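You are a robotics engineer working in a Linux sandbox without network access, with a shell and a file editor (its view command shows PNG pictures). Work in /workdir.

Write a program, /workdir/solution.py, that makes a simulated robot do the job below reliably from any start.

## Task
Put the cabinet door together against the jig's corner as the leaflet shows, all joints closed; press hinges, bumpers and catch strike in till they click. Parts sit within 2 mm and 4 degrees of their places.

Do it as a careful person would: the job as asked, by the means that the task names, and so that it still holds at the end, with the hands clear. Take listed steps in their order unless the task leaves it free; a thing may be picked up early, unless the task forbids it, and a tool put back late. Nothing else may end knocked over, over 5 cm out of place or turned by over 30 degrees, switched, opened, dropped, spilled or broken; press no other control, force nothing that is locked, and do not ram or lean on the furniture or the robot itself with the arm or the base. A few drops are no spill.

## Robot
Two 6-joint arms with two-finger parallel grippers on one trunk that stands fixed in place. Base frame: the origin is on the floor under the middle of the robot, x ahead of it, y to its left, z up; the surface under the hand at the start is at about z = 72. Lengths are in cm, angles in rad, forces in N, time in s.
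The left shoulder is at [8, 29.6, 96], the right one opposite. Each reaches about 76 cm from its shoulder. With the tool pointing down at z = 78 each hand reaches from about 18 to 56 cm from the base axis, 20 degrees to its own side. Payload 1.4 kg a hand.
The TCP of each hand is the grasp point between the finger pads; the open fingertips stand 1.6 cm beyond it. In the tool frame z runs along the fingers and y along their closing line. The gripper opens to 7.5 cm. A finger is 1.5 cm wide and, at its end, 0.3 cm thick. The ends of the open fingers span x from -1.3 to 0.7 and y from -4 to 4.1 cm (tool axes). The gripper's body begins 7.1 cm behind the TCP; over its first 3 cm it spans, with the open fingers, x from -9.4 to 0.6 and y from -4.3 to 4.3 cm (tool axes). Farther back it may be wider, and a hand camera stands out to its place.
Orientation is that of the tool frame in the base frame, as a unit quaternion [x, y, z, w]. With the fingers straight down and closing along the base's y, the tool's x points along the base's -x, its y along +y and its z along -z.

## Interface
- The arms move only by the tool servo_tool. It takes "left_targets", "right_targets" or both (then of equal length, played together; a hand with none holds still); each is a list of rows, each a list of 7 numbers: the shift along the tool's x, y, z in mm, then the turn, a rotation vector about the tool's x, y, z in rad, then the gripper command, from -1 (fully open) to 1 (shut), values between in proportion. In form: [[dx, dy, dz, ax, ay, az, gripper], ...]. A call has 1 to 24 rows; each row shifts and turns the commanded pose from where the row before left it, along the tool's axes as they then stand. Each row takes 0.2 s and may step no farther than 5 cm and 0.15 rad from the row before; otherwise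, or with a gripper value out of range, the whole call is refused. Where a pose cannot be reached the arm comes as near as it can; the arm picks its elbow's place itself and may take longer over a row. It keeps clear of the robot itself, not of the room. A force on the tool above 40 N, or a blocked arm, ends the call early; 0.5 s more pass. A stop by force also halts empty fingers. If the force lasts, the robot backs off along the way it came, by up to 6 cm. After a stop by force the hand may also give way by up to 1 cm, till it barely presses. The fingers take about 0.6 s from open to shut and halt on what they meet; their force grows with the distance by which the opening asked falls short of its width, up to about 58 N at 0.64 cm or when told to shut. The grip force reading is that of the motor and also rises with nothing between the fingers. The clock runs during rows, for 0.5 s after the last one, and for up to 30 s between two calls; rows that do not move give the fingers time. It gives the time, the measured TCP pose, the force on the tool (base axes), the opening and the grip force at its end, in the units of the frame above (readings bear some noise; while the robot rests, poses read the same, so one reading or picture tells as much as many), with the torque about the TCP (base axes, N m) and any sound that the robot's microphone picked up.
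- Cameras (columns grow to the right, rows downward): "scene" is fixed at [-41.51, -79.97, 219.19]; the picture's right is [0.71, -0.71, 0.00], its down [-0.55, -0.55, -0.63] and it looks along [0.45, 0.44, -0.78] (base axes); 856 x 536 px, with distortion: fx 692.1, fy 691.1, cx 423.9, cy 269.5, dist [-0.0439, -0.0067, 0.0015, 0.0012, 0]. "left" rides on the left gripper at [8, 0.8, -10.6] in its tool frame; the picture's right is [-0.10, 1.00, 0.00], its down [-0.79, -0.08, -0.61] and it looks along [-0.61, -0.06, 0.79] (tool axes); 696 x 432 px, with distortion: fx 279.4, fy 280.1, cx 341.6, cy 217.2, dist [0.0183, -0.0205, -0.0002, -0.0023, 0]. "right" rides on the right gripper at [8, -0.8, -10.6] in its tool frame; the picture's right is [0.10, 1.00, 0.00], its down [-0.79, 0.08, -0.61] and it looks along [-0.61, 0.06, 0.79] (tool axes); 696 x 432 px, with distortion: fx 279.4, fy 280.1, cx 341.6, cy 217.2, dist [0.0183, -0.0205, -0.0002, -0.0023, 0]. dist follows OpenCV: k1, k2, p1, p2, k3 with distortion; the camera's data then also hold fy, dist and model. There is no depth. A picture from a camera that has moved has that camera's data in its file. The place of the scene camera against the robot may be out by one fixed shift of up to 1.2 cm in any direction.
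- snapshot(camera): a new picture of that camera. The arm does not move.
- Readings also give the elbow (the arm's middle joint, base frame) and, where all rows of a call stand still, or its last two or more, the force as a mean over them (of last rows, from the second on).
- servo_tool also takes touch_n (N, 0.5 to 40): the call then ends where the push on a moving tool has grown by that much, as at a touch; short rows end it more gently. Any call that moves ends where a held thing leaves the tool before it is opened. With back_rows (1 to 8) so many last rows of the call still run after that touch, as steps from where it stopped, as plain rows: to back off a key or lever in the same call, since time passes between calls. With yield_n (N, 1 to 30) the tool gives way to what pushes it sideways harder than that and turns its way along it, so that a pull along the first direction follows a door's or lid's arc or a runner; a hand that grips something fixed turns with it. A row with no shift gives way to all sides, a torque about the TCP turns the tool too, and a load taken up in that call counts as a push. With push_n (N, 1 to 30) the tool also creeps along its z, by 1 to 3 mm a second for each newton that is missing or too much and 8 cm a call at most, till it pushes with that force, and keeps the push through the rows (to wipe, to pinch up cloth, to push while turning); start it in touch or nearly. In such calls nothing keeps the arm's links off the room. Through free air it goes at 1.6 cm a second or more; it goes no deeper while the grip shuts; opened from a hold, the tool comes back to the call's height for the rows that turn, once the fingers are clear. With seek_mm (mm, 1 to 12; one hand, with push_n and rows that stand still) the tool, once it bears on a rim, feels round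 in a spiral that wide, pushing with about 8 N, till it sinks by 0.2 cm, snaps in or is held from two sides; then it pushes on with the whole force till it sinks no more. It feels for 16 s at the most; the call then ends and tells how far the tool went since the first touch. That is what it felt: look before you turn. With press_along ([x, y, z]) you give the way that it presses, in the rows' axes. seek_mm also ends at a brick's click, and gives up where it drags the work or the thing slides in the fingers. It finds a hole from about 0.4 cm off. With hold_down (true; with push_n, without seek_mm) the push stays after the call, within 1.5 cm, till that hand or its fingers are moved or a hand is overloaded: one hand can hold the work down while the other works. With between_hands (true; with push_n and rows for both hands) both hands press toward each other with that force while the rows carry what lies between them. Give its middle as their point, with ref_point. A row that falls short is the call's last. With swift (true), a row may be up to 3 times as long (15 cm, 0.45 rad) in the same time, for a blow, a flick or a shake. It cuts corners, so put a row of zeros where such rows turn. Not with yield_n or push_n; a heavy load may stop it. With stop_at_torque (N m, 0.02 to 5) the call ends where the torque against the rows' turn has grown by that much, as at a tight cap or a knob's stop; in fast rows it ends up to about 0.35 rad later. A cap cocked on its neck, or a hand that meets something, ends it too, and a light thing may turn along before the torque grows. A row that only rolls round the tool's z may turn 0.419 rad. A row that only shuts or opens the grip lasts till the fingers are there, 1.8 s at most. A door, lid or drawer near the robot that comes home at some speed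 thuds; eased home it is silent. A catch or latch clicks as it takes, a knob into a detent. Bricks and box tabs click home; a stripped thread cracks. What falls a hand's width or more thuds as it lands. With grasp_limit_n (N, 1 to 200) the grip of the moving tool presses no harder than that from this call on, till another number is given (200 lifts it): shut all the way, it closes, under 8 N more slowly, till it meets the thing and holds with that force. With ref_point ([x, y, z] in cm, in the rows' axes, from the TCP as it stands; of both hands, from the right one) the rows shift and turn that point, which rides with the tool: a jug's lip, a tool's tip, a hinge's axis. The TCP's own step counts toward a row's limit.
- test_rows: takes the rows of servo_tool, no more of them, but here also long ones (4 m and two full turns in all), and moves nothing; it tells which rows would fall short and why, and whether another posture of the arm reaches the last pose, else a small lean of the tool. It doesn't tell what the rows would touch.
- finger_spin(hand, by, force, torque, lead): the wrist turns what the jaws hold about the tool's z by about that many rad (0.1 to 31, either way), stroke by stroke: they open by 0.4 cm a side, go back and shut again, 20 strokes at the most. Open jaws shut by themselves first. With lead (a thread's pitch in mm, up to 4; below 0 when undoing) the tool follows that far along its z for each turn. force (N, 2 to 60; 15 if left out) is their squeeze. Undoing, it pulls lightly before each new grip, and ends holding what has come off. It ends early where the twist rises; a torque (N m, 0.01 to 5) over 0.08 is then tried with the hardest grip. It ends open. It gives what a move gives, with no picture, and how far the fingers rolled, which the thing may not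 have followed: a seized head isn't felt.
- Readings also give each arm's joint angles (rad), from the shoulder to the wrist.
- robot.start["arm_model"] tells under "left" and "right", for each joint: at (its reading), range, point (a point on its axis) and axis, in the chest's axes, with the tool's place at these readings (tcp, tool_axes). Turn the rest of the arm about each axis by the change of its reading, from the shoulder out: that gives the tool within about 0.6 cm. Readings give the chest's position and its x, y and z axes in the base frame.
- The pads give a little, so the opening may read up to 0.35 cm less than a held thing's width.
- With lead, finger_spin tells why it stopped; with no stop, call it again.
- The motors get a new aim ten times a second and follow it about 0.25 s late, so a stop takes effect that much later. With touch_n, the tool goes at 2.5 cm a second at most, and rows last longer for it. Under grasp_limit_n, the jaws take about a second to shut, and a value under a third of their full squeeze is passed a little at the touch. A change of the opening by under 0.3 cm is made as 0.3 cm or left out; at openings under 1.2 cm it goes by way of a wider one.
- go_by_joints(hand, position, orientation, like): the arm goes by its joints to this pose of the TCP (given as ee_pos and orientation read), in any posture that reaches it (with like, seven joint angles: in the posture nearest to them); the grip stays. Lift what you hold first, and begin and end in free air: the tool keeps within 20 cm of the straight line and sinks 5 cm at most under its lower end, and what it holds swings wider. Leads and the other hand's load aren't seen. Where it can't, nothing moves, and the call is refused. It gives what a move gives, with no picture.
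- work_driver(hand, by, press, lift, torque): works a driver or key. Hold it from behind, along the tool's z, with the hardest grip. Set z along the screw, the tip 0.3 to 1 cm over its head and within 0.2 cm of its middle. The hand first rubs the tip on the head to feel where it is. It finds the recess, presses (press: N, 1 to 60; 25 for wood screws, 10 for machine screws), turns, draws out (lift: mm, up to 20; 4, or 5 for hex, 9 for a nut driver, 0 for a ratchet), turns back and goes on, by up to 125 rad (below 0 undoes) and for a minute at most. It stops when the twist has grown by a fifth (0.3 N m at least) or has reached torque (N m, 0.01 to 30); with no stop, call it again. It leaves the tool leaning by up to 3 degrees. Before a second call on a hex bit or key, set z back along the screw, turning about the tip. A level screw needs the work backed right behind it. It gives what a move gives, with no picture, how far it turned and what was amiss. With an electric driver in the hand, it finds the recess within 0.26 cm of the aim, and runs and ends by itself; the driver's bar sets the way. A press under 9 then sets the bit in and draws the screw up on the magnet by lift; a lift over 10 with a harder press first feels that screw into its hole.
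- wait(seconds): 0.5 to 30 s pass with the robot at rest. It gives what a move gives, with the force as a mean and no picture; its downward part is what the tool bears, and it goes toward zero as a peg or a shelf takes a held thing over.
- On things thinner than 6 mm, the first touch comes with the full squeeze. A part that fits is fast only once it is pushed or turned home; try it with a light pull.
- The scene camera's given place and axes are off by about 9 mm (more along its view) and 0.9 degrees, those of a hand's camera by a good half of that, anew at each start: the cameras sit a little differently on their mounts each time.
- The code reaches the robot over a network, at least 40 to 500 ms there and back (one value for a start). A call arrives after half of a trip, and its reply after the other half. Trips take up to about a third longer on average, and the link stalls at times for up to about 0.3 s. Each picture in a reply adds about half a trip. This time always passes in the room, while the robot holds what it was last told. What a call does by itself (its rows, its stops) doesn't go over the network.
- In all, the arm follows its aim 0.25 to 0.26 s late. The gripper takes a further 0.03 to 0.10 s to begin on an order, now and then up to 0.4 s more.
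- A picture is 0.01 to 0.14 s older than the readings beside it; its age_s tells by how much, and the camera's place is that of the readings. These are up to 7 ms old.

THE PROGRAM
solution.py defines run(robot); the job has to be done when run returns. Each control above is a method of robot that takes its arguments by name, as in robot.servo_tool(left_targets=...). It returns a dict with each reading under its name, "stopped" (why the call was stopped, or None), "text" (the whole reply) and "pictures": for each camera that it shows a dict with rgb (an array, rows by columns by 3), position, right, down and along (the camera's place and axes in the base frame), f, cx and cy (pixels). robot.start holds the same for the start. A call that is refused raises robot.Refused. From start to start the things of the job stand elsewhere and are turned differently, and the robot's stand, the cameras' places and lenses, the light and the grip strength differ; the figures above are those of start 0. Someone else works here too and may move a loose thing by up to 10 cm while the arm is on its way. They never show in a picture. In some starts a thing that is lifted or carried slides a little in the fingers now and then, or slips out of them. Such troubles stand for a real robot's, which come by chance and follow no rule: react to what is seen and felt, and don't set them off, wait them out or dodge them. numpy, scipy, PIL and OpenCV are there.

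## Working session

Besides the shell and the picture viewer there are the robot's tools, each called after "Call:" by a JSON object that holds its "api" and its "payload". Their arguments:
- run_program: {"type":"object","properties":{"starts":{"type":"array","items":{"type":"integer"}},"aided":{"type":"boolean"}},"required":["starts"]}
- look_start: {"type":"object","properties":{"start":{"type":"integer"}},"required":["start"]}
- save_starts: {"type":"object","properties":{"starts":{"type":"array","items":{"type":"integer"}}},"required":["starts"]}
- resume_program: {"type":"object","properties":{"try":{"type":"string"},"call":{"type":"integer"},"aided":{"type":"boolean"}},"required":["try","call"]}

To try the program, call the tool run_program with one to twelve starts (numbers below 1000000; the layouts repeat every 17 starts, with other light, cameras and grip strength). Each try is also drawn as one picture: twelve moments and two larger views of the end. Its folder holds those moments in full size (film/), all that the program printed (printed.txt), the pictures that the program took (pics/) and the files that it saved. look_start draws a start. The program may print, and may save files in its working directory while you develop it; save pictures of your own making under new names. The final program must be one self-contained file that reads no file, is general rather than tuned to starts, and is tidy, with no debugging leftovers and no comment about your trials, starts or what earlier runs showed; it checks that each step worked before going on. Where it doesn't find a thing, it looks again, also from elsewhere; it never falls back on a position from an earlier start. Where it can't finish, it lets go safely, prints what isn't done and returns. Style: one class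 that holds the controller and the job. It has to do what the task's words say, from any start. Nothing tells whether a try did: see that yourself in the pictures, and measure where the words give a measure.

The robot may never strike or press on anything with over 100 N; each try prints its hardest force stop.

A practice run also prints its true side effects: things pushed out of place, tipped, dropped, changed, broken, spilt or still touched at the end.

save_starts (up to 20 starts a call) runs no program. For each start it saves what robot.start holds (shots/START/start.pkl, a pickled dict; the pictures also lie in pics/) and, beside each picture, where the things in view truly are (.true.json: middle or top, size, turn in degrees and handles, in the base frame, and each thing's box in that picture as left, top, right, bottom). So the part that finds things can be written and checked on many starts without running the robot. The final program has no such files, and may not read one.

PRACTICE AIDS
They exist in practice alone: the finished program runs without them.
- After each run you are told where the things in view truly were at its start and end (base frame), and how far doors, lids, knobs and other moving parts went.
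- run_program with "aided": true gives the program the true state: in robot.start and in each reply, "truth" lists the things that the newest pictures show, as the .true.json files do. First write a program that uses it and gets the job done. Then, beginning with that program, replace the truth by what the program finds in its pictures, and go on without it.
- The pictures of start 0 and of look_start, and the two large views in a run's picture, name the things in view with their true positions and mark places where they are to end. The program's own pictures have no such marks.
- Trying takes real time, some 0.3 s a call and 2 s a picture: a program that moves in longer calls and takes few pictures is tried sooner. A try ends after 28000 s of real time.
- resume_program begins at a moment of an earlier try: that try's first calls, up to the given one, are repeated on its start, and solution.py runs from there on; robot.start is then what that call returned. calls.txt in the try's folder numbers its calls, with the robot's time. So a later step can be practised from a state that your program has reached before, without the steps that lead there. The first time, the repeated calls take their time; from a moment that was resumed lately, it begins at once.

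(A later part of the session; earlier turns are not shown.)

```bash
cd /workdir; ls; ls dev; wc -l dev/src/*; ls runs | tail -15
```

```text
dev
pics
runs
shots
solution.py
start0
v
__pycache__
a1.py
an1.py
an2.py
ba0.py
ba1.py
bu1.py
build.sh
bund.pkl
c1.py
c2.py
c3.py
c42.py
cache
cam.py
core0.py
d1.py
d2.py
d3.py
d4.py
d5.py
data.py
devbot.py
devrun.py
door.py
door_old.py
e.py
e1.pkl
e1.py
e2.pkl
e2.py
e20.py
e21.py
e22.py
e23.py
e24.py
e3.py
e4.py
e41.py
e42.py
e43.py
e44.py
e45.py
e46.py
e47.py
e48.py
e49.py
e5.py
e50.py
e51.py
e52.py
e53.py
e54.py
e6.py
e60.py
e61.py
e62.py
e63.py
e64.py
e65.py
e66.py
e67.py
e68.py
e69.py
e70.py
e71.py
e72.py
ed.py
eq.pkl
ev1.py
ev2.py
f1.py
f2.py
f3.py
fin2.py
fin3.py
finger.py
fingers.pkl
fit0.py
g1.py
g2.py
g3.py
g4.py
g5.py
g6.py
g7.py
gr1.py
gr2.py
gr3.py
h0.pkl
h1.py
h2.py
h3.py
h4.py
h5.py
h6.py
h7.py
h8.py
ih1.py
ins.sh
ins2.py
jig0.pkl
k1.py
kin.py
lay.pkl
lay.py
lg.sh
m1.py
m2.py
m3.py
m4.py
m5.py
m6.py
m7.py
m8.py
m9.py
mem.py
mkinst.py
mont.py
o1.txt
o2.txt
o3.txt
o4.txt
p1.py
p2.py
p3.py
p4.py
p5.py
p6.py
pr1.py
pr2.py
pr3.py
proxy.py
q1.py
q2.py
q3.py
q4.py
q5.py
q6.py
q7.py
q8.py
r1.py
r2.py
r3.py
s1.py
sl1.py
sl2.py
sl3.py
src
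src_bak1
src_bak10
src_bak11
src_bak12
src_bak13
src_bak14
src_bak15
src_bak16
src_bak17
src_bak2
src_bak3
src_bak4
src_bak5
src_bak6
src_bak7
src_bak8
src_bak9
stub_whole.py
t1.py
t10.py
t11.py
t2.py
t3.py
t4.py
t5.py
t6.py
t7.py
t8.py
t9.py
v1.py
v2.py
v3.py
view.py
w1.pkl
w1.txt
w2.pkl
w2.txt
wide.py
z1.py
z2.py
z3.py
    81 dev/src/00_head.py
   159 dev/src/10_robot.py
   127 dev/src/15_parts.py
   247 dev/src/20_pictures.py
   140 dev/src/25_fit.py
   282 dev/src/30_find.py
   201 dev/src/40_plan.py
   202 dev/src/50_class.py
   931 dev/src/60_handle.py
     4 dev/src/99_run.py
  2374 total
047_start145
047_start146
047_start147
047_start148
047_start149
048_start150
048_start151
048_start152
048_start153
048_start154
048_start155
048_start156
048_start157
048_start158
048_start159
```

```bash
cd /workdir/dev/src; cat 50_class.py
```

```text
# ---------------------------------------------------------------- the job

# Where the left hand looks from at first (x, y, z, yaw, pitch, lean); the right one does the same 50 cm to the right.
SURVEY = np.array([[30, 50, 86, 15, -8, 0], [45, 50, 87, 0, 25, 0], [40, 44, 86, -50, 10, 0], [30, 36, 92, -10, -20, 25],
                   [45, 28, 90, 0, 15, 0], [42, 20, 86, 40, 35, 0], [46, 12, 88, -15, 20, -20], [32, 12, 87, -65, -10, 0],
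                   [28, 22, 88, 0, -22, 0], [36, 30, 88, 65, -5, 0], [40, 38, 86, -15, 42, -15]])
SWEEP = np.array([[-15, 20, 0], [8, 20, 0], [-13, -14, 0], [8, -38, 0], [10, -54, 0], [-2, -56, 0], [-15, -54, 0]])
RAY = unit(np.array([-8, 0, 11.6]))  # in the tool's axes, the line of sight to the fingertips
SIGHT = np.array([-0.33, 0, 0.944])  # in the tool's axes, the line of sight that passes just under the fingertips
BENCH_LOW, BENCH_HIGH = np.array([-28, -67]), np.array([20, 31])
PATIENCE = 4500  # seconds after which a step that fails is not begun anew


class DoorJob:
    def __init__(self, robot):
        self.robot, self.clicks, self.pops, self.step = robot, 0, 0, None
        self.troubles = RuntimeError, ValueError, cv2.error, robot.Refused
        self.arms = self.left, self.right = [SimpleNamespace(
            hand=hand, state=np.r_[JOINT_ERRORS.ravel(), np.zeros(12)], mount=drawn_mount(hand), bench=None, joints=None,
            drift=np.zeros(6), lead=np.zeros(6), trim=np.zeros(6), force=np.zeros(3), point=FINGERTIP, asked=FULL_OPENING,
            held=None, grasp=None, origin=None, parked=False)
            for hand in HANDS]
        self.read(robot.start)
        for arm in self.arms:
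            arm.command = arm.reading
        self.things, self.anchors, self.wall, self.surveyed = [], [], None, False
        self.clutter = np.full(np.round((MAP_HIGH - MAP_LOW) / CELL).astype(int), BENCH, np.float32)

    # ------------------------------------------------------------ controller

    def read(self, reply):
        """Takes in a reply. The joints' readings are coarser than the tool's, so they are worked out from that."""
        for arm in self.arms:
            hand = arm.hand
            reading = pose(reply[f"{hand}_ee_pos"], Rotation.from_quat(reply[f"{hand}_orientation"]).as_rotvec())
            by_joints = forward(hand, np.delete(reply[f"{hand}_joint angles"], 2))[-1]
            arm.reading = nudged(reading, twist_between(reading, by_joints) * np.repeat([0, 0.5], 3))
            joints = inverse(hand, arm.reading)
            if arm.joints is not None:
                arm.drift = np.clip(arm.drift + (joints - arm.joints) / 0.004, -1, 1)
            arm.joints, arm.terms = joints, error_terms(arm, joints, arm.force)
            arm.tool = true_frames(hand, arm.state, joints, arm.terms)[-1]
            arm.opening = reply[f"{hand}_opening"]
            if arm.held:
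                arm.held.pose = arm.tool @ inv(arm.grasp)
        self.reply = reply
        heard = reply.get("text", "").partition("heard:")[2].partition("\n")[0]
        self.clicks += "snap" in heard or "click" in heard
        self.pops += "pop" in heard

    def play(self, *moves, **options):
        """Plays paths of commanded poses, given as (arm, path); true if nothing stopped them."""
        rows = {}
        for arm, path in moves:
            steps = inv(np.concatenate([[arm.command], path[:-1]])) @ path
            grip = np.full(len(path), 1 - 2 * arm.asked / FULL_OPENING)
            rows[f"{arm.hand}_targets"] = np.column_stack([10 * steps[:, :3, 3], rotvec(steps), grip]).tolist()
        for first in range(0, len(path), 24):
            self.read(self.robot.servo_tool(**{key: part[first:first + 24] for key, part in rows.items()}, **options))
            stopped = (self.reply["stopped"] or any(words in self.reply["text"] for words in ("out of reach", "commanded pose"))
                       or any(arm.held and arm.opening < 0.5 for arm, _ in moves))
            if stopped:
                self.note("STOPPED", self.reply["stopped"])
                break
        for arm, path in moves:
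            arm.command = path[-1]
            if stopped:
                self.anchor(arm)
        return not stopped

    def anchor(self, arm):
        """Makes the commanded pose known again after a call that was cut short, by setting it to where the tool is."""
        arm.command, arm.lead, arm.force = arm.reading, np.zeros(6), np.zeros(3)
        try:
            self.read(self.robot.go_by_joints(
                hand=arm.hand, position=arm.reading[:3, 3].tolist(), like=list(self.reply[f"{arm.hand}_joint angles"]),
                orientation=Rotation.from_matrix(arm.reading[:3, :3]).as_quat().tolist()))
        except self.robot.Refused as error:
            self.note("anchor refused", error)
            arm.trim = np.zeros(6)

    def commands(self, arm, path, force):
        """What to command so that the tool truly follows a path and comes to exert a force: the joints are soft."""
        joints, forces = joints_for(arm, path), np.linspace(arm.force, force, len(path))
        joints -= (error_terms(arm, joints, forces)[:, 1:] * arm.state[6:18].reshape(2, 6)).sum(1)
        give = bearing(arm, forward(arm.hand, joints), forces) / STIFFNESS
        for step, target in zip(np.diff(joints, axis=0), joints[1:]):
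            arm.lead = np.clip(arm.lead + 3 * step, -FRICTION, FRICTION)
            target += arm.lead + arm.trim
        arm.force = np.array(force, float)
        return forward(arm.hand, np.clip(joints + give, *LIMITS + [[0.01], [-0.01]])[1:])[:, -1]

    def move(self, *ways, pace=4.0, force=(0, 0, 0), **options):
        """Moves each arm through its true poses, given as (arm, pose, ...), at so many cm a row; true unless stopped."""
        paths = [[arm.tool] for arm, *_ in ways]
        for leg in range(1, len(ways[0])):
            for count in itertools.count(1 + int(length((force - ways[0][0].force) * [1, 1, 0.25]))):
                parts = [between(way[0], path[-1], way[leg], eased(count)) for way, path in zip(ways, paths)]
                steps = np.concatenate([inv(part[:-1]) @ part[1:] for part in parts])
                swings = np.concatenate([np.diff(joints_for(way[0], part)[:, :4], axis=0) for way, part in zip(ways, parts)])
                turn = max(length(rotvec(steps)).max(), np.abs(swings).max())
                if length(steps[:, :3, 3]).max() <= pace and turn <= min(0.12, pace / 15) or count > 70:
                    break
            for path, part in zip(paths, parts):
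                path.extend(part[1:])
        moves = [(way[0], self.commands(way[0], np.array(path), force)) for way, path in zip(ways, paths)]
        moves = [(arm, np.concatenate([path, path[[-1, -1]]])) for arm, path in moves]
        for arm, _ in moves:
            arm.parked = False
        return self.play(*((arm, reachable_steps(arm.command, path)) for arm, path in moves), **options)

    def settle(self, arm, goal, tolerance=0.12):
        """Corrects a free arm till its tool is at the goal; returns how far off it stays."""
        for _ in range(6):
            error = twist_between(arm.tool, goal)
            if length(error * np.repeat([1, 4], 3)) < tolerance or length(error[:3]) > 1.5:
                break
            arm.trim = np.clip(arm.trim + 0.55 * (joints_for(arm, goal) - joints_for(arm, arm.tool)), -0.04, 0.04)
            self.move((arm, goal))
        return length(arm.tool[:3, 3] - goal[:3, 3])

    def set_fingers(self, opening, *arms, **options):
        for arm in arms:
            arm.asked = float(np.clip(opening, 0, FULL_OPENING))
        self.play(*((arm, np.array([arm.command] * 3)) for arm in arms), **options)

    def rest(self, arm):
        for _ in range(4):
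            before = arm.reading
            self.read(self.robot.wait(seconds=0.5))
            if length(before[:3, 3] - arm.reading[:3, 3]) < 0.1:
                break
            self.note("restless", length(before[:3, 3] - arm.reading[:3, 3]))

    def snapshot(self, arm):
        """A view from a hand's camera, once the arm has come to rest."""
        self.rest(arm)
        picture = self.robot.snapshot(camera=arm.hand)["pictures"][arm.hand]
        lens = np.array([[picture["f"], 0, picture["cx"] - 0.5], [0, picture["fy"], picture["cy"] - 0.5], [0, 0, 1]])
        view = SimpleNamespace(hand=arm.hand, rgb=picture["rgb"], lens=lens, distortion=np.array(picture["dist"], float),
                               joints=arm.joints, terms=arm.terms, opening=arm.opening, pose=arm.tool @ arm.mount)
        view.clear = clear_of_gripper(view, arm.mount)
        if arm.bench is not None:
            view.tones = toned(view.rgb, arm.bench)
        return view

    # ------------------------------------------------------------ calibration and survey

    def calibrate_cameras(self):
        """Finds how each camera sits on its hand, by the fingers' outline against the wall."""
        least = dict.fromkeys(HANDS, np.inf)
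        for height, pitch in ((104, 68), (110, 80), (101, 58)):
            self.move((self.left, aimed(40, 40, height, 0, pitch)), (self.right, aimed(40, -25, height, 0, pitch)))
            views = []
            for opening in (FULL_OPENING, 4):
                self.set_fingers(opening, *self.arms)
                views.append([self.snapshot(arm) for arm in self.arms])
            for arm, own in zip(self.arms, zip(*views)):
                twist, misfit = mount_from_fingers(arm.hand, own)
                self.note("fingers", arm.hand, round(misfit, 2))
                if misfit < least[arm.hand]:
                    least[arm.hand], arm.state[18:24], arm.mount = misfit, twist, nudged(drawn_mount(arm.hand), twist)
            if max(least.values()) < 0.6:
                break

    def calibrate_arms(self):
        """Finds each arm's errors and the jig, whose frame is the world from here on."""
        self.set_fingers(0, *self.arms)
        for shift in ([0, 0, 0], [1, -4, 3], [-2, 4, 5]):
            views = []
            for stand in pose(shift) @ np.array([aimed(*row) for row in SURVEY]):
                self.move((self.left, stand), (self.right, pose(-50 * Y) @ stand))
                views.append([self.snapshot(arm) for arm in self.arms])
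                if all(self.locate_jig(arm, list(own)) for arm, own in zip(self.arms, zip(*views))):
                    for arm in self.arms:
                        self.register(arm)
                    return
        raise RuntimeError("the jig isn't seen")

    def locate_jig(self, arm, views):
        """Works out an arm's errors from its views of the bench; true if they then show the jig."""
        arm.views = views
        arm.prior, arm.information = calibration(views, arm.state[18:24], 73)
        for view, camera in zip(views, modelled_cameras(views, arm.prior)[0]):
            view.pose = camera
        side = 25 * HANDS[arm.hand]
        arm.bench = bench_tone(views, plane([25, side - 30], [62, side + 30], 0.7, 72))
        for view in views:
            view.tones = toned(view.rgb, arm.bench)
        jig, share = find_jig(views)
        self.note("jig", arm.hand, round(share, 2), jig[:3, 3])
        arm.prior[24:30] = np.r_[inv(jig)[:3, 3], rotvec(inv(jig))]
        arm.information[24:30, 24:30] = np.diag(np.repeat([1, 0.015], 3) ** -2)
        return share > 0.5

    def register(self, arm, boards=()):
        """Improves an arm's calibration by the edges of the jig and of these boards in its first views."""
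        things = [(JIG, np.eye(4), np.zeros((0, 6)))] + [(thing.kind, thing.pose, freedom_of(thing.kind, thing.pose)) for thing in boards]
        state = registration(arm.views, arm.prior, arm.information, things)
        arm.state, arm.mount = state[:30], nudged(drawn_mount(arm.hand), state[18:24])
        self.read(self.reply)
```

```bash
cd /workdir/dev/src; sed -n 1,400p 60_handle.py
```

```text
    def survey(self):
        """Finds all parts and whatever is in the way, and lets the boards improve the calibration."""
        views = self.left.views + self.right.views
        leaflet = best_fit(LEAFLET, pose(grid([2], [-13, -11.5, -10], [BENCH])), views, loose(0.3, 0, 0, 1), 1)[0]
        self.things, self.wall = [thing_at(JIG, np.eye(4)), thing_at(LEAFLET, leaflet)], find_wall(views)
        self.anchors = self.things[:1]
        for kind in (*BOARDS, BLOCK):
            frame, score = self.spot(kind, views, BENCH_LOW, BENCH_HIGH, 3)[0]
            if score > 0.4:
                self.things.append(thing_at(kind, frame))
        for arm in self.arms:
            self.register(arm, [thing for thing in self.things[2:] if (thing.pose[1, 3] > 0) == (arm is self.left)])
        self.clutter = clutter(views, self.things, self.wall)
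        views += self.sweep()
        for kind in (*BOARDS, *HARDWARE):
            if len(self.all(kind)) < (*BOARDS, *HARDWARE).count(kind):
                self.things.append(self.find(kind, views, BENCH_LOW, BENCH_HIGH) or self.search(kind))
                self.clutter = clutter(views, self.things, self.wall)
        self.surveyed = True

    def others(self, *without):
        return [thing for thing in self.things if not any(thing is other for other in without)]

    def all(self, kind):
        return [thing for thing in self.things if thing.kind is kind]

    def sweep(self, distance=27):
        """Pictures of the whole bench from above."""
        return [view for spot in SWEEP for view in self.look(spot + np.zeros(3), distance)]

    def plain(self, kind, views, *without):
        """The views without the known things that could be taken for one of this kind."""
        alike = [thing for thing in self.others(*without) if thing.kind.colour in LOOK_ALIKE[kind.colour]]
        pieces = [piece for thing in alike for piece in placed(thing.kind, thing.pose)]
        pieces += FENCES + RACK if kind.colour == WOOD else wall_pieces(self.wall) if kind.colour != RUBBER else []
        return [masked(view, pieces) for view in views]

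    def spot(self, kind, views, low, high, count):
        """Poses within these bounds at which the views seem to show a new thing of this kind, with their scores, the best first."""
        plain, fits = self.plain(kind, views), []
        ground = self.heights(self.things[:2] if kind.rims is not None else [thing for thing in self.things if thing.kind.rims is not None])
        tall = (self.clutter > 3.5) & (self.surveyed or kind is not HINGE)  # a hinge counts as clutter till it is found
        if self.surveyed and kind is BUMPER:  # the shadow at the leaflet's foot is as dark
            tall |= grown(self.heights(self.all(LEAFLET)))[..., 5] > 2
        ground = np.where(tall, 4, np.maximum(ground, 0.2 if kind is PLANK else BENCH))
        for guess in proposals(kind, plain, low, high, ground, count):
            if kind.rims is None:
                guesses = likely_poses(kind, plain, guess, 2.5 if kind is HINGE else 1)[:None if self.surveyed else 4]
            else:
                guesses = list(guess @ turned(Z, [0, 180][:2 // len(kind.turns)]))
                if self.surveyed:  # once boards have been carried, one may have fallen onto something
                    guesses += [resting(kind, guess, self.heights(self.things)) for guess in guesses]
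            frame, score = max((judged(kind, guess, views, plain) for guess in guesses), key=lambda fit: fit[1])
            fits.append((frame, 0 if under(tall, frame[:3, 3]) else score))
        if kind.rims is not None and max(score for _, score in fits) < 0.6:
            # A board's plan tells little of where it lies along its length.
            shifts = pose(np.outer([-2.4, -1.2, 1.2, 2.4], kind.lengthwise))
            for i, (frame, _) in enumerate(fits):
                guesses = (frame @ shifts[:, None] @ turned(Z, [0, 180][:2 // len(kind.turns)])).reshape(-1, 4, 4)
                fits[i] = max(fits[i], *(judged(kind, guess, views, plain) for guess in guesses), key=lambda fit: fit[1])
        if kind.rims is not None and max(score for _, score in fits) < 0.6 and self.surveyed:
            # It may have fallen across other boards, against which neither it nor its marks stand out.
            shifts = pose(grid([-0.3, 0.3], [-0.3, 0.3], [0]))[:, None] @ turned(Z, [-2.5, 2.5, 177.5, 182.5])
            for guess in proposals(kind, plain, low, high, np.where(ground > 2, ground, 1.5), 2, views):
                guesses = resting(kind, guess, self.heights(self.things)) @ shifts.reshape(-1, 4, 4)
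                frame, share = best_fit(kind, guesses, best_views(views, kind, guess), loose(0.4, 0.1, 2, 3), 0.6)
                fits.append((frame, share - 0.1))
        return sorted(fits, key=lambda fit: -fit[1])

    def find(self, kind, views, low, high, least=0.55):
        """A new thing of this kind within these bounds, or None. What the views leave in doubt gets a closer look."""
        best = None
        for frame, score in self.spot(kind, views, low, high, 4):
            self.note("find", kind.name, round(score, 2), frame[:3, 3], frame[:3, 2])
            if 0.3 < score < 0.66 and least < 0.6:
                middle = apply(frame, [kind.middle])[0]
                frame, score = self.spot(kind, self.look(middle, viewing_distance(kind), 2), middle[:2] - 3, middle[:2] + 3, 1)[0]
                self.note(" close", round(score, 2), frame[:3, 3], frame[:3, 2])
            if score > least:
                best, least = thing_at(kind, frame), score
        return best

    def search(self, kind):
        for distance, least in ((32, 0.52), (24, 0.4)):
            thing = self.find(kind, self.sweep(distance), BENCH_LOW, BENCH_HIGH, least)
            if thing:
                return thing
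        raise RuntimeError(f"no {kind.name} is seen")

    def find_again(self, thing):
        """Looks for a thing where it was last, then round there, then all over the bench."""
        if self.reply["time"] > PATIENCE:
            raise RuntimeError("too many attempts have failed")
        kind, middle = thing.kind, apply(thing.pose, [thing.kind.middle])[0] * [1, 1, 0] + Z
        views = self.look(middle, viewing_distance(kind) + 2, 2)
        if kind.rims is None:
            frame, score = judged(kind, thing.pose, views, self.plain(kind, views, thing))
            self.note("again", kind.name, round(score, 2), frame[:3, 3])
            if score > 0.64:
                thing.pose = frame
                return
        elif self.confirm(thing, views, least=0.75) and marks_seen(kind, thing.pose, views) > -0.15:
            return
        others = self.things = self.others(thing)
        try:
            low, high = np.maximum(middle[:2] - 13, BENCH_LOW), np.minimum(middle[:2] + 13, BENCH_HIGH)
            frame = (self.find(kind, views, low, high) or self.search(kind)).pose
        finally:
            self.things = [*others, thing]
        if kind is RAIL and frame[:3, 0] @ thing.pose[:3, 0] < 0 and marks_seen(kind, frame, views) < 0.45:
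            frame = frame @ turned(Z, 180)  # unless its marks say otherwise, it has hardly spun round
        thing.pose = frame

    # ------------------------------------------------------------ moving about and looking

    def heights(self, things):
        heights = np.full_like(self.clutter, BENCH)
        for thing in things:
            raise_map(heights, thing)
        return heights

    def relief(self, *without):
        """The height map of the bench, as grown() gives it, without these things and those in the hands."""
        return grown(np.maximum(self.clutter, self.heights(self.others(*without, self.left.held, self.right.held))))

    def travel(self, arm, goal):
        """Takes a hand through free air to a pose, with the other one out of its way."""
        other = self.right if arm is self.left else self.left
        if not other.parked:
            self.park(other)
        self.go(arm, goal)

    def go(self, arm, goal):
        load = apply(inv(arm.grasp), outline(arm.held.kind)) if arm.held else None
        for _ in range(3):
            arm.trim = arm.trim / 2
            free = self.move((arm, *route(arm, self.relief(), goal, load)[1:]), pace=2.5 if arm.held else 4)
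            self.check_hold(arm)
            if self.reply["stopped"]:
                raise RuntimeError(f"the {arm.hand} hand was {self.reply['stopped']}")
            if length(arm.tool[:3, 3] - goal[:3, 3]) > 1.5:
                self.rest(arm)
            if length(arm.tool[:3, 3] - goal[:3, 3]) <= 1.5:
                return
            self.note("OFF", twist_between(goal, arm.tool), free)
            if free:
                self.anchor(arm)
        raise RuntimeError(f"the {arm.hand} hand doesn't get where it is sent")

    def check_hold(self, arm):
        if arm.held and arm.opening < 0.5:
            raise RuntimeError(f"the {arm.held.kind.name} has slipped out")

    def look(self, point, distance, count=1):
        """Pictures of a point from about this distance, from as steeply above as can be, each from another side."""
        relief, views = self.relief(), []
        attitudes, distances = np.tile(ATTITUDES, (2, 1, 1)), np.repeat([distance, distance + 7], len(ATTITUDES))
        stands = pose(point) @ attitudes @ pose(-np.array([8, 0, -10.6]) - np.outer(distances, SIGHT))
        sights = apply(attitudes, [SIGHT])[:, 0]
        rays_back = point + 0.5 * Z - sights[:, None] * np.arange(1, 12)[:, None]
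        costs = 8 * (1 + sights[:, 2]) + distances / 3 + 3 * (under(relief, rays_back)[..., 0] > rays_back[..., 2]).any(1)
        costs = np.where(stands[:, 2, 3] > 6, costs, np.inf)
        costs = costs + [np.where(room(arm, relief, stands, arm.opening, in_flight=True) > 0.45, strain(arm, stands), np.inf)
                         for arm in self.arms]
        for _ in range(count):
            effort = [np.abs(joints_for(arm, stands) - arm.joints).max(1) / 2 + arm.parked for arm in self.arms]
            side, best = np.unravel_index((costs + effort).argmin(), costs.shape)
            if np.isinf(costs[side, best]):
                break
            self.travel(self.arms[side], stands[best])
            views.append(self.snapshot(self.arms[side]))
            costs += 6 * np.exp(-(length(sights - sights[best]) / 0.5) ** 2)
        return views

    def refit(self, thing, views, freedom, reach=0.6, least=None):
        """The pose near a thing's own that new pictures show it at, or None if they don't show it with this least score."""
        kind = exposed(thing, self.relief(thing))
        if kind.rims is not None:
            hardware = [piece for other in self.things if other.kind.rims is None for piece in placed(other.kind, other.pose)]
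            views = [masked(view, hardware) for view in views]
        plain = self.plain(kind, views, thing)
        frame, score, share = fitted(kind, thing.pose, views, plain, freedom, reach)
        if kind.rims is None and max(project(view, apply(frame, kind.points))[1].mean() for view in plain) < 0.4:
            score = max(score, share - 0.17)
        if kind.rims is not None and score < 0.6 and len(views) > 1:
            frame, score = max((frame, score), consensus(kind, frame, views, freedom), key=lambda fit: fit[1])
            self.note("  consensus %.2f>%.2f" % (share, score))
        if kind.rims is not None and score < 0.6 and not thing.home:
            # The board may have slid along itself or, as two views can tell, have come to lie on something.
            slid = frame @ pose(np.outer([-1.8, -0.9, 0, 0.9, 1.8], kind.lengthwise))
            other, better = best_fit(kind, slid, views, np.r_[freedom, (len(views) > 1) * loose(0, 0.5, 5, 0)], reach)
            self.note("  slid %.2f>%.2f" % (score, better), twist_between(frame, other))
            if better > score + 0.15:
                frame, score = other, better
        self.note("  fit", thing.kind.name, round(score, 2), round(share, 2), twist_between(thing.pose, frame), frame[:3, 3])
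        return frame if score > (least or (0.28 if kind.rims is None else 0.48)) else None

    def confirm(self, thing, views, freedom=None, **options):
        """Updates a thing's pose from new pictures; true if it is there."""
        if freedom is None:
            freedom = loose(0.6, 0, 0, 4 if thing.kind.rims is not None else 10 * (abs(thing.pose[2, 2]) < 0.9 or thing.kind is HINGE))
        frame = self.refit(thing, views, freedom, **options)
        if frame is not None:
            shift_to(thing, frame)
        return frame is not None

    def correction(self, view, spot):
        """The small move that puts a view right, by what it shows round a spot of the jig and of the boards fast in it."""
        rims = []
        for thing in self.anchors:
            points, directions = np.moveaxis(sharp_rims(exposed(thing, self.relief(thing)), thing.pose, view), 1, 0)
            rims.append(np.stack([apply(thing.pose, points) - spot, directions @ thing.pose[:3, :3].T], 1))
        hiding = [piece for thing in self.others(*self.anchors) for piece in placed(thing.kind, thing.pose)]
        frame, share = fit_edges(SimpleNamespace(colour=WOOD, rims=np.concatenate(rims), lengthwise=0 * X), pose(spot),
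                                 [masked(view, hiding)], loose(0.2, 0.25, 0.4, 0.4), 0.5)
        self.note("  anchor %.2f" % share, twist_between(pose(spot), frame) * np.repeat([1, 57], 3))
        return pose(spot) @ inv(frame) if share > 0.35 else np.eye(4)

    def gauge(self, thing, arm=None):
        """Measures where a board lies in the jig, from where this hand is or else from above."""
        def shown(views, reach, least):
            for view in views:
                view.pose = self.correction(view, thing.pose[:3, 3]) @ view.pose
            return self.confirm(thing, views, reach=reach, least=least)

        if not (arm and shown([self.snapshot(arm)], 0.6, 0.58) or shown(self.look(thing.pose[:3, 3], 24, 2), 1.2, 0.3 if thing.home else 0.42)):
            raise RuntimeError(f"the {thing.kind.name} isn't where it was")
        if tilted(thing.pose):
            raise RuntimeError(f"the {thing.kind.name} doesn't lie flat")

    def note(self, *words):
        print(f"[{self.reply['time']:.0f}]", *words)

    # ------------------------------------------------------------ carrying

    def stages(self, thing, relief):
        """Poses at which the thing could be put down for a new grip: on flat, free places before the robot.

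        Hardware stays off the jig, but it may wait on the finished door: a bumper on the planks, the rest on the rails.
        """
        kind, places = thing.kind, grid(np.arange(-24, 0, 2.5), np.arange(-55.4, 26, 2.3), [0])
        places[:, 2] = under(relief, places)[:, 0]
        places = places[under(relief, places)[:, 5] < places[:, 2] + 0.7]
        x, _, z = places.T
        on_door = self.all(CATCH_STILE)[0].home & (np.abs(x + 11.5) < 3) & (np.abs(z - (1.22 if kind is BUMPER else 1.9)) < 0.05)
        on_floor, chosen = np.isclose(z, BENCH, atol=0.01) | np.isclose(z, 0, atol=0.01), []
        for index, rest in enumerate(kind.rests[:2 if kind is BUMPER else 3]):
            poses = pose(places)[:, None] @ turned(Z, np.arange(0, 360, 30)) @ rest
            points, feet = apply(poses, outline(kind)), apply(rest, outline(kind))[:, 2] < 0.3
            ground = under(relief, points) - z[:, None, None, None]
            fits = on_floor[:, None] & (points[..., 0].min(-1) > -29) & (kind.rims is not None or ~near_jig(points, 2.5))
            fits |= on_door[:, None] & (index == 0)
            fits &= (ground[..., 3].max(-1) < 0.05) & (ground[..., feet, 0].min(-1) > -0.05)
            worth = np.where(fits.any(1), fits.mean(1), -9) - 0.02 * length(places - apply(base_of(self.left), [[37, 0, 72]]))
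            for _ in range(5):
                best = worth.argmax()
                chosen.append(poses[best][fits[best]])
                worth[length(places - places[best]) < max(9, length(kind.points[:, :2]).max())] = -99
        return np.concatenate(chosen)

    def plan(self, thing, goals, penalties, aside=False, skews=(0,), spacing=7.5):
        """The first step of the cheapest way to one of the goals: the hand, its grasp and opening, and where to let go.

        A thing that is to go aside, or is taken askew by one of these angles about the vertical, is only laid down again.
        """
        kind, (grasps, costs, widths) = thing.kind, grasps_of(thing.kind, spacing)
        relief, around = self.relief(thing), self.relief()
        turns, blind, (lie, sink) = kind.turns, 6 if kind is HINGE else 14, levelled(thing)
        goals, penalties = (goals[:, None] @ turns).reshape(-1, 4, 4), np.repeat(penalties, len(turns))
        failures = np.zeros((2, 1, len(grasps)))
        for step in thing.tried:
            unlike = length(twist_between(step.grasp, grasps) * np.repeat([0.7, 3], 3))
            failures[int(step.arm is self.right)] += 3 * np.exp(-unlike ** 2)

        def holding(frames, relief, spare, blindness=0):
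            tools = frames[:, None] @ grasps
            efforts = np.full((2, *tools.shape[:2]), np.inf)
            for (arm, effort), width in itertools.product(zip(self.arms, efforts), np.unique(widths)):
                level = (widths == width) & (np.abs(tools[..., 2, 1]) < 0.3)
                effort[level] = awkwardness(arm, relief, tools[level], min(width + spare, FULL_OPENING))
            return efforts + blindness * (kind.rims is None) * (1 + tools[..., 2, :3] @ RAY) ** 2

        def taking(skew):
            pivot = pose(apply(thing.pose, [4.4 * Z if kind is HINGE else kind.middle])[0])
            starts = pivot @ turned(Z, skew) @ inv(pivot) @ lie @ turns
            spares = np.array([0.6, 1.1, 1.9, 2.8]) + abs(skew) * length(kind.points).max() ** 0.5 / 42
            extra = 30 * (starts[:, None] @ grasps)[..., 2, 1] ** 2 + abs(skew) / 8 + costs + failures
            extra = np.where(np.isinf(holding(starts, relief, 0)) | (widths < 1.3) & (skew != 0), np.inf, extra)
            return np.stack([holding(starts, around, spare, blind) + extra for spare in spares], 1), starts, spares, skew

        takes, starts, spares, skew = min(map(taking, skews), key=lambda way: way[0].min())
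        first = takes.min((1, 2))
        if np.isinf(first.min()):
            return None
        stops, remaining, holds = goals, penalties, holding(goals, relief, 0.35, 4)
        if kind.rims is None:
            tools = goals[:, None] @ grasps
            holds += (12 if kind is HINGE else 24) * (1 + tools[..., 2, 2])
            holds += 7 * np.array([slack(joints_for(arm, pose([1.5, 0.5, 1.2]) @ tools)) < 0.04 for arm in self.arms])
        if aside or skew or (first[:, None] + holds + remaining[:, None]).min() > 17:
            stages = self.stages(thing, relief)
            between_holds = holding(stages, relief, 1.1, 1)
            stops, holds = np.concatenate([goals, stages]), np.concatenate([holds, between_holds], 1)
            retakes = between_holds + blind * (kind.rims is None) * (1 + (stages[:, None] @ grasps)[..., 2, :3] @ RAY) ** 2 + costs + 8
            remaining = np.r_[penalties, np.full(len(stages), np.inf)]
            for _ in range(3):
                remaining[len(goals):] = (retakes + (holds + remaining[:, None]).min(1)[:, None]).min((0, 2))
            remaining[:len(goals)] += np.inf if aside or skew else 0
            remaining[(skew != 0) & (np.abs(stops[:, 2, 2] - thing.pose[2, 2]) > 0.3)] = np.inf
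        total = first[:, None] + holds + remaining[:, None]
        side, stop, grasp = np.unravel_index(total.argmin(), total.shape)
        spare, start = np.unravel_index(takes[side, :, :, grasp].argmin(), takes.shape[1:3])
        self.note("plan", kind.name, self.arms[side].hand[0], "%.1f = %.1f+%.1f+%.1f+%.1f" % (total.min(), first[side, grasp] - costs[grasp], costs[grasp], holds[side, stop, grasp], remaining[stop]), "GOAL" if stop < len(goals) else "stage", stops[stop][:3, 3].round(1), stops[stop][2, 2].round(1),
                  "z", (starts[start] @ grasps[grasp])[:3, 2].round(2), (stops[stop] @ grasps[grasp])[:3, 2].round(2), "cam", (starts[start] @ grasps[grasp])[2, 0].round(1), (stops[stop] @ grasps[grasp])[2, 0].round(1), "w", widths[grasp], spares[spare].round(1), "SKEW %d" % skew if skew else "")
        if np.isinf(total.min()):
            return None
        return SimpleNamespace(thing=thing, arm=self.arms[side], grasp=grasps[grasp],
                               take=inv(thing.pose) @ pose(-sink * Z) @ starts[start] @ grasps[grasp],
                               width=widths[grasp], opening=widths[grasp] + spares[spare],
                               askew=skew != 0, release=stops[stop], last=stop < len(goals), cost=total.min())

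    def descend(self, arm, goal, height):
        """Brings the tool straight down to the goal, correcting it at this height; returns how far off it stays."""
        self.move((arm, pose(height * Z) @ goal), pace=1)
        self.settle(arm, pose(height * Z) @ goal)
        self.move((arm, goal), pace=0.4)
        return length(arm.tool[:3, 3] - goal[:3, 3])

    def hover(self, arm, tool, height):
        """The pose this high over another. Where the arm's reach ends, it is drawn back in the fingers' plane, or else lower."""
        rises, backs = grid(np.linspace(height, 2, 8), [0, 0.15, -0.15, 0.3, -0.3, 0.5, -0.5]).T
        poses = pose(np.outer(rises, Z) + np.outer(rises * backs, unit(np.cross(tool[:3, 1], Z)))) @ tool
        return poses[np.argmax(slack(joints_for(arm, poses)) > 0.04)]

    def touch(self, arm, tool):
        """Lowers the tool till it bears lightly on what it should meet at this pose; returns how much higher that is."""
        self.descend(arm, pose(-0.6 * Z) @ tool, 1.3)
        if arm.tool[2, 3] < tool[2, 3] - 0.35:
            self.move((arm, pose(-1.1 * Z) @ tool), pace=0.4)
        return arm.tool[2, 3] - tool[2, 3]

    def relax(self, arm):
        """Takes the force off the tool where it is."""
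        arm.lead = np.zeros(6)
        self.move((arm, arm.tool))

    def lift(self, arm, height):
        self.move((arm, self.hover(arm, arm.tool, height)), pace=1)

    def sight(self, thing, step, least):
        """Brings the hand over a thing and measures it; returns the last view, or None if the thing isn't there.

        A board is seen from higher up first, to have its ends in view; from close by its marks show which way round it lies.
        """
        arm, kind, tool = step.arm, thing.kind, thing.pose @ step.take
        height = max(5 + 2.5 * min(tool[2, 0], 0), top_of(thing) + 1 - tool[2, 3] - lowest(tool))
        for higher in [0] if kind.rims is None else [8, 0]:
            self.travel(arm, self.hover(arm, tool, height + higher))
            view = self.snapshot(arm)
            if not self.confirm(thing, [view], loose(0.6, 0.1, 2, 10) if kind is HINGE else None, least=least):
                return None
        if not near_goal(thing) and marks_seen(kind, thing.pose, [view]) < (-0.15 if thing.pose[2, 3] < 1.5 else -0.45):
            self.note("TURNED ROUND", kind.name)
            thing.pose = thing.pose @ turned(Z, 180)
        return view

    def pick(self, thing, step):
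        """Takes a thing as planned; false if it lies too far from where the plan had it."""
        arm, before, kind, self.step = step.arm, thing.pose, thing.kind, step
        self.set_fingers(step.opening, arm)
        for looked in (False, True):
            view = self.sight(thing, step, 0.6 if len(kind.turns) > 2 and not looked else None)
            if not view and not looked:
                self.find_again(thing)
            if length(twist_between(before, thing.pose) * [1, 1, 0, 2.5, 2.5, 2.5]) > 0.7:
                return False
            if view:
                break
        tool, heights = thing.pose @ step.take, apply(thing.pose, kind.points)[:, 2]
        tips = tool[2, 3] + lowest(tool)
        height = min(heights.max() - tips, 1.5) + 0.4
        grounded = pose((heights.min() - tips) * Z) @ tool
        if (kind is BUMPER and tips < heights.min() + 0.6 or kind is STRIKE and tips < heights.min() + 1.3
                and room(arm, self.relief(thing), pose(0.3 * Z) @ grounded, step.opening) > 0.12):
            self.descend(arm, tool, height)
            thing.pose = pose(self.touch(arm, grounded) * Z) @ thing.pose
            self.note(" ground", thing.pose[2, 3] - before[2, 3])
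            self.confirm(thing, [self.snapshot(arm), *[view] * bool(view)], loose(0.4, 0.05, 0, 10 * (abs(thing.pose[2, 2]) < 0.9)))
            tool, height = thing.pose @ step.take, 0.6
        self.descend(arm, tool, height)
        trim = arm.trim
        if self.settle(arm, tool, 0.15) > (0.7 if tips < heights.min() + 0.7 else 0.5):
            raise RuntimeError(f"the fingers don't get round the {kind.name}")
        if arm.tool[2, 3] > tool[2, 3] + 0.2 and tips < heights.min() + 0.7:  # the fingertips stand on the ground
            tool, arm.trim = pose((arm.tool[2, 3] - tool[2, 3] - 0.1) * Z) @ tool, trim
            self.note(" stands", tool[2, 3] + lowest(tool) - tips)
            self.move((arm, pose(0.2 * Z) @ tool))
        off = inv(tool) @ arm.tool
        self.set_fingers(0, arm)
```

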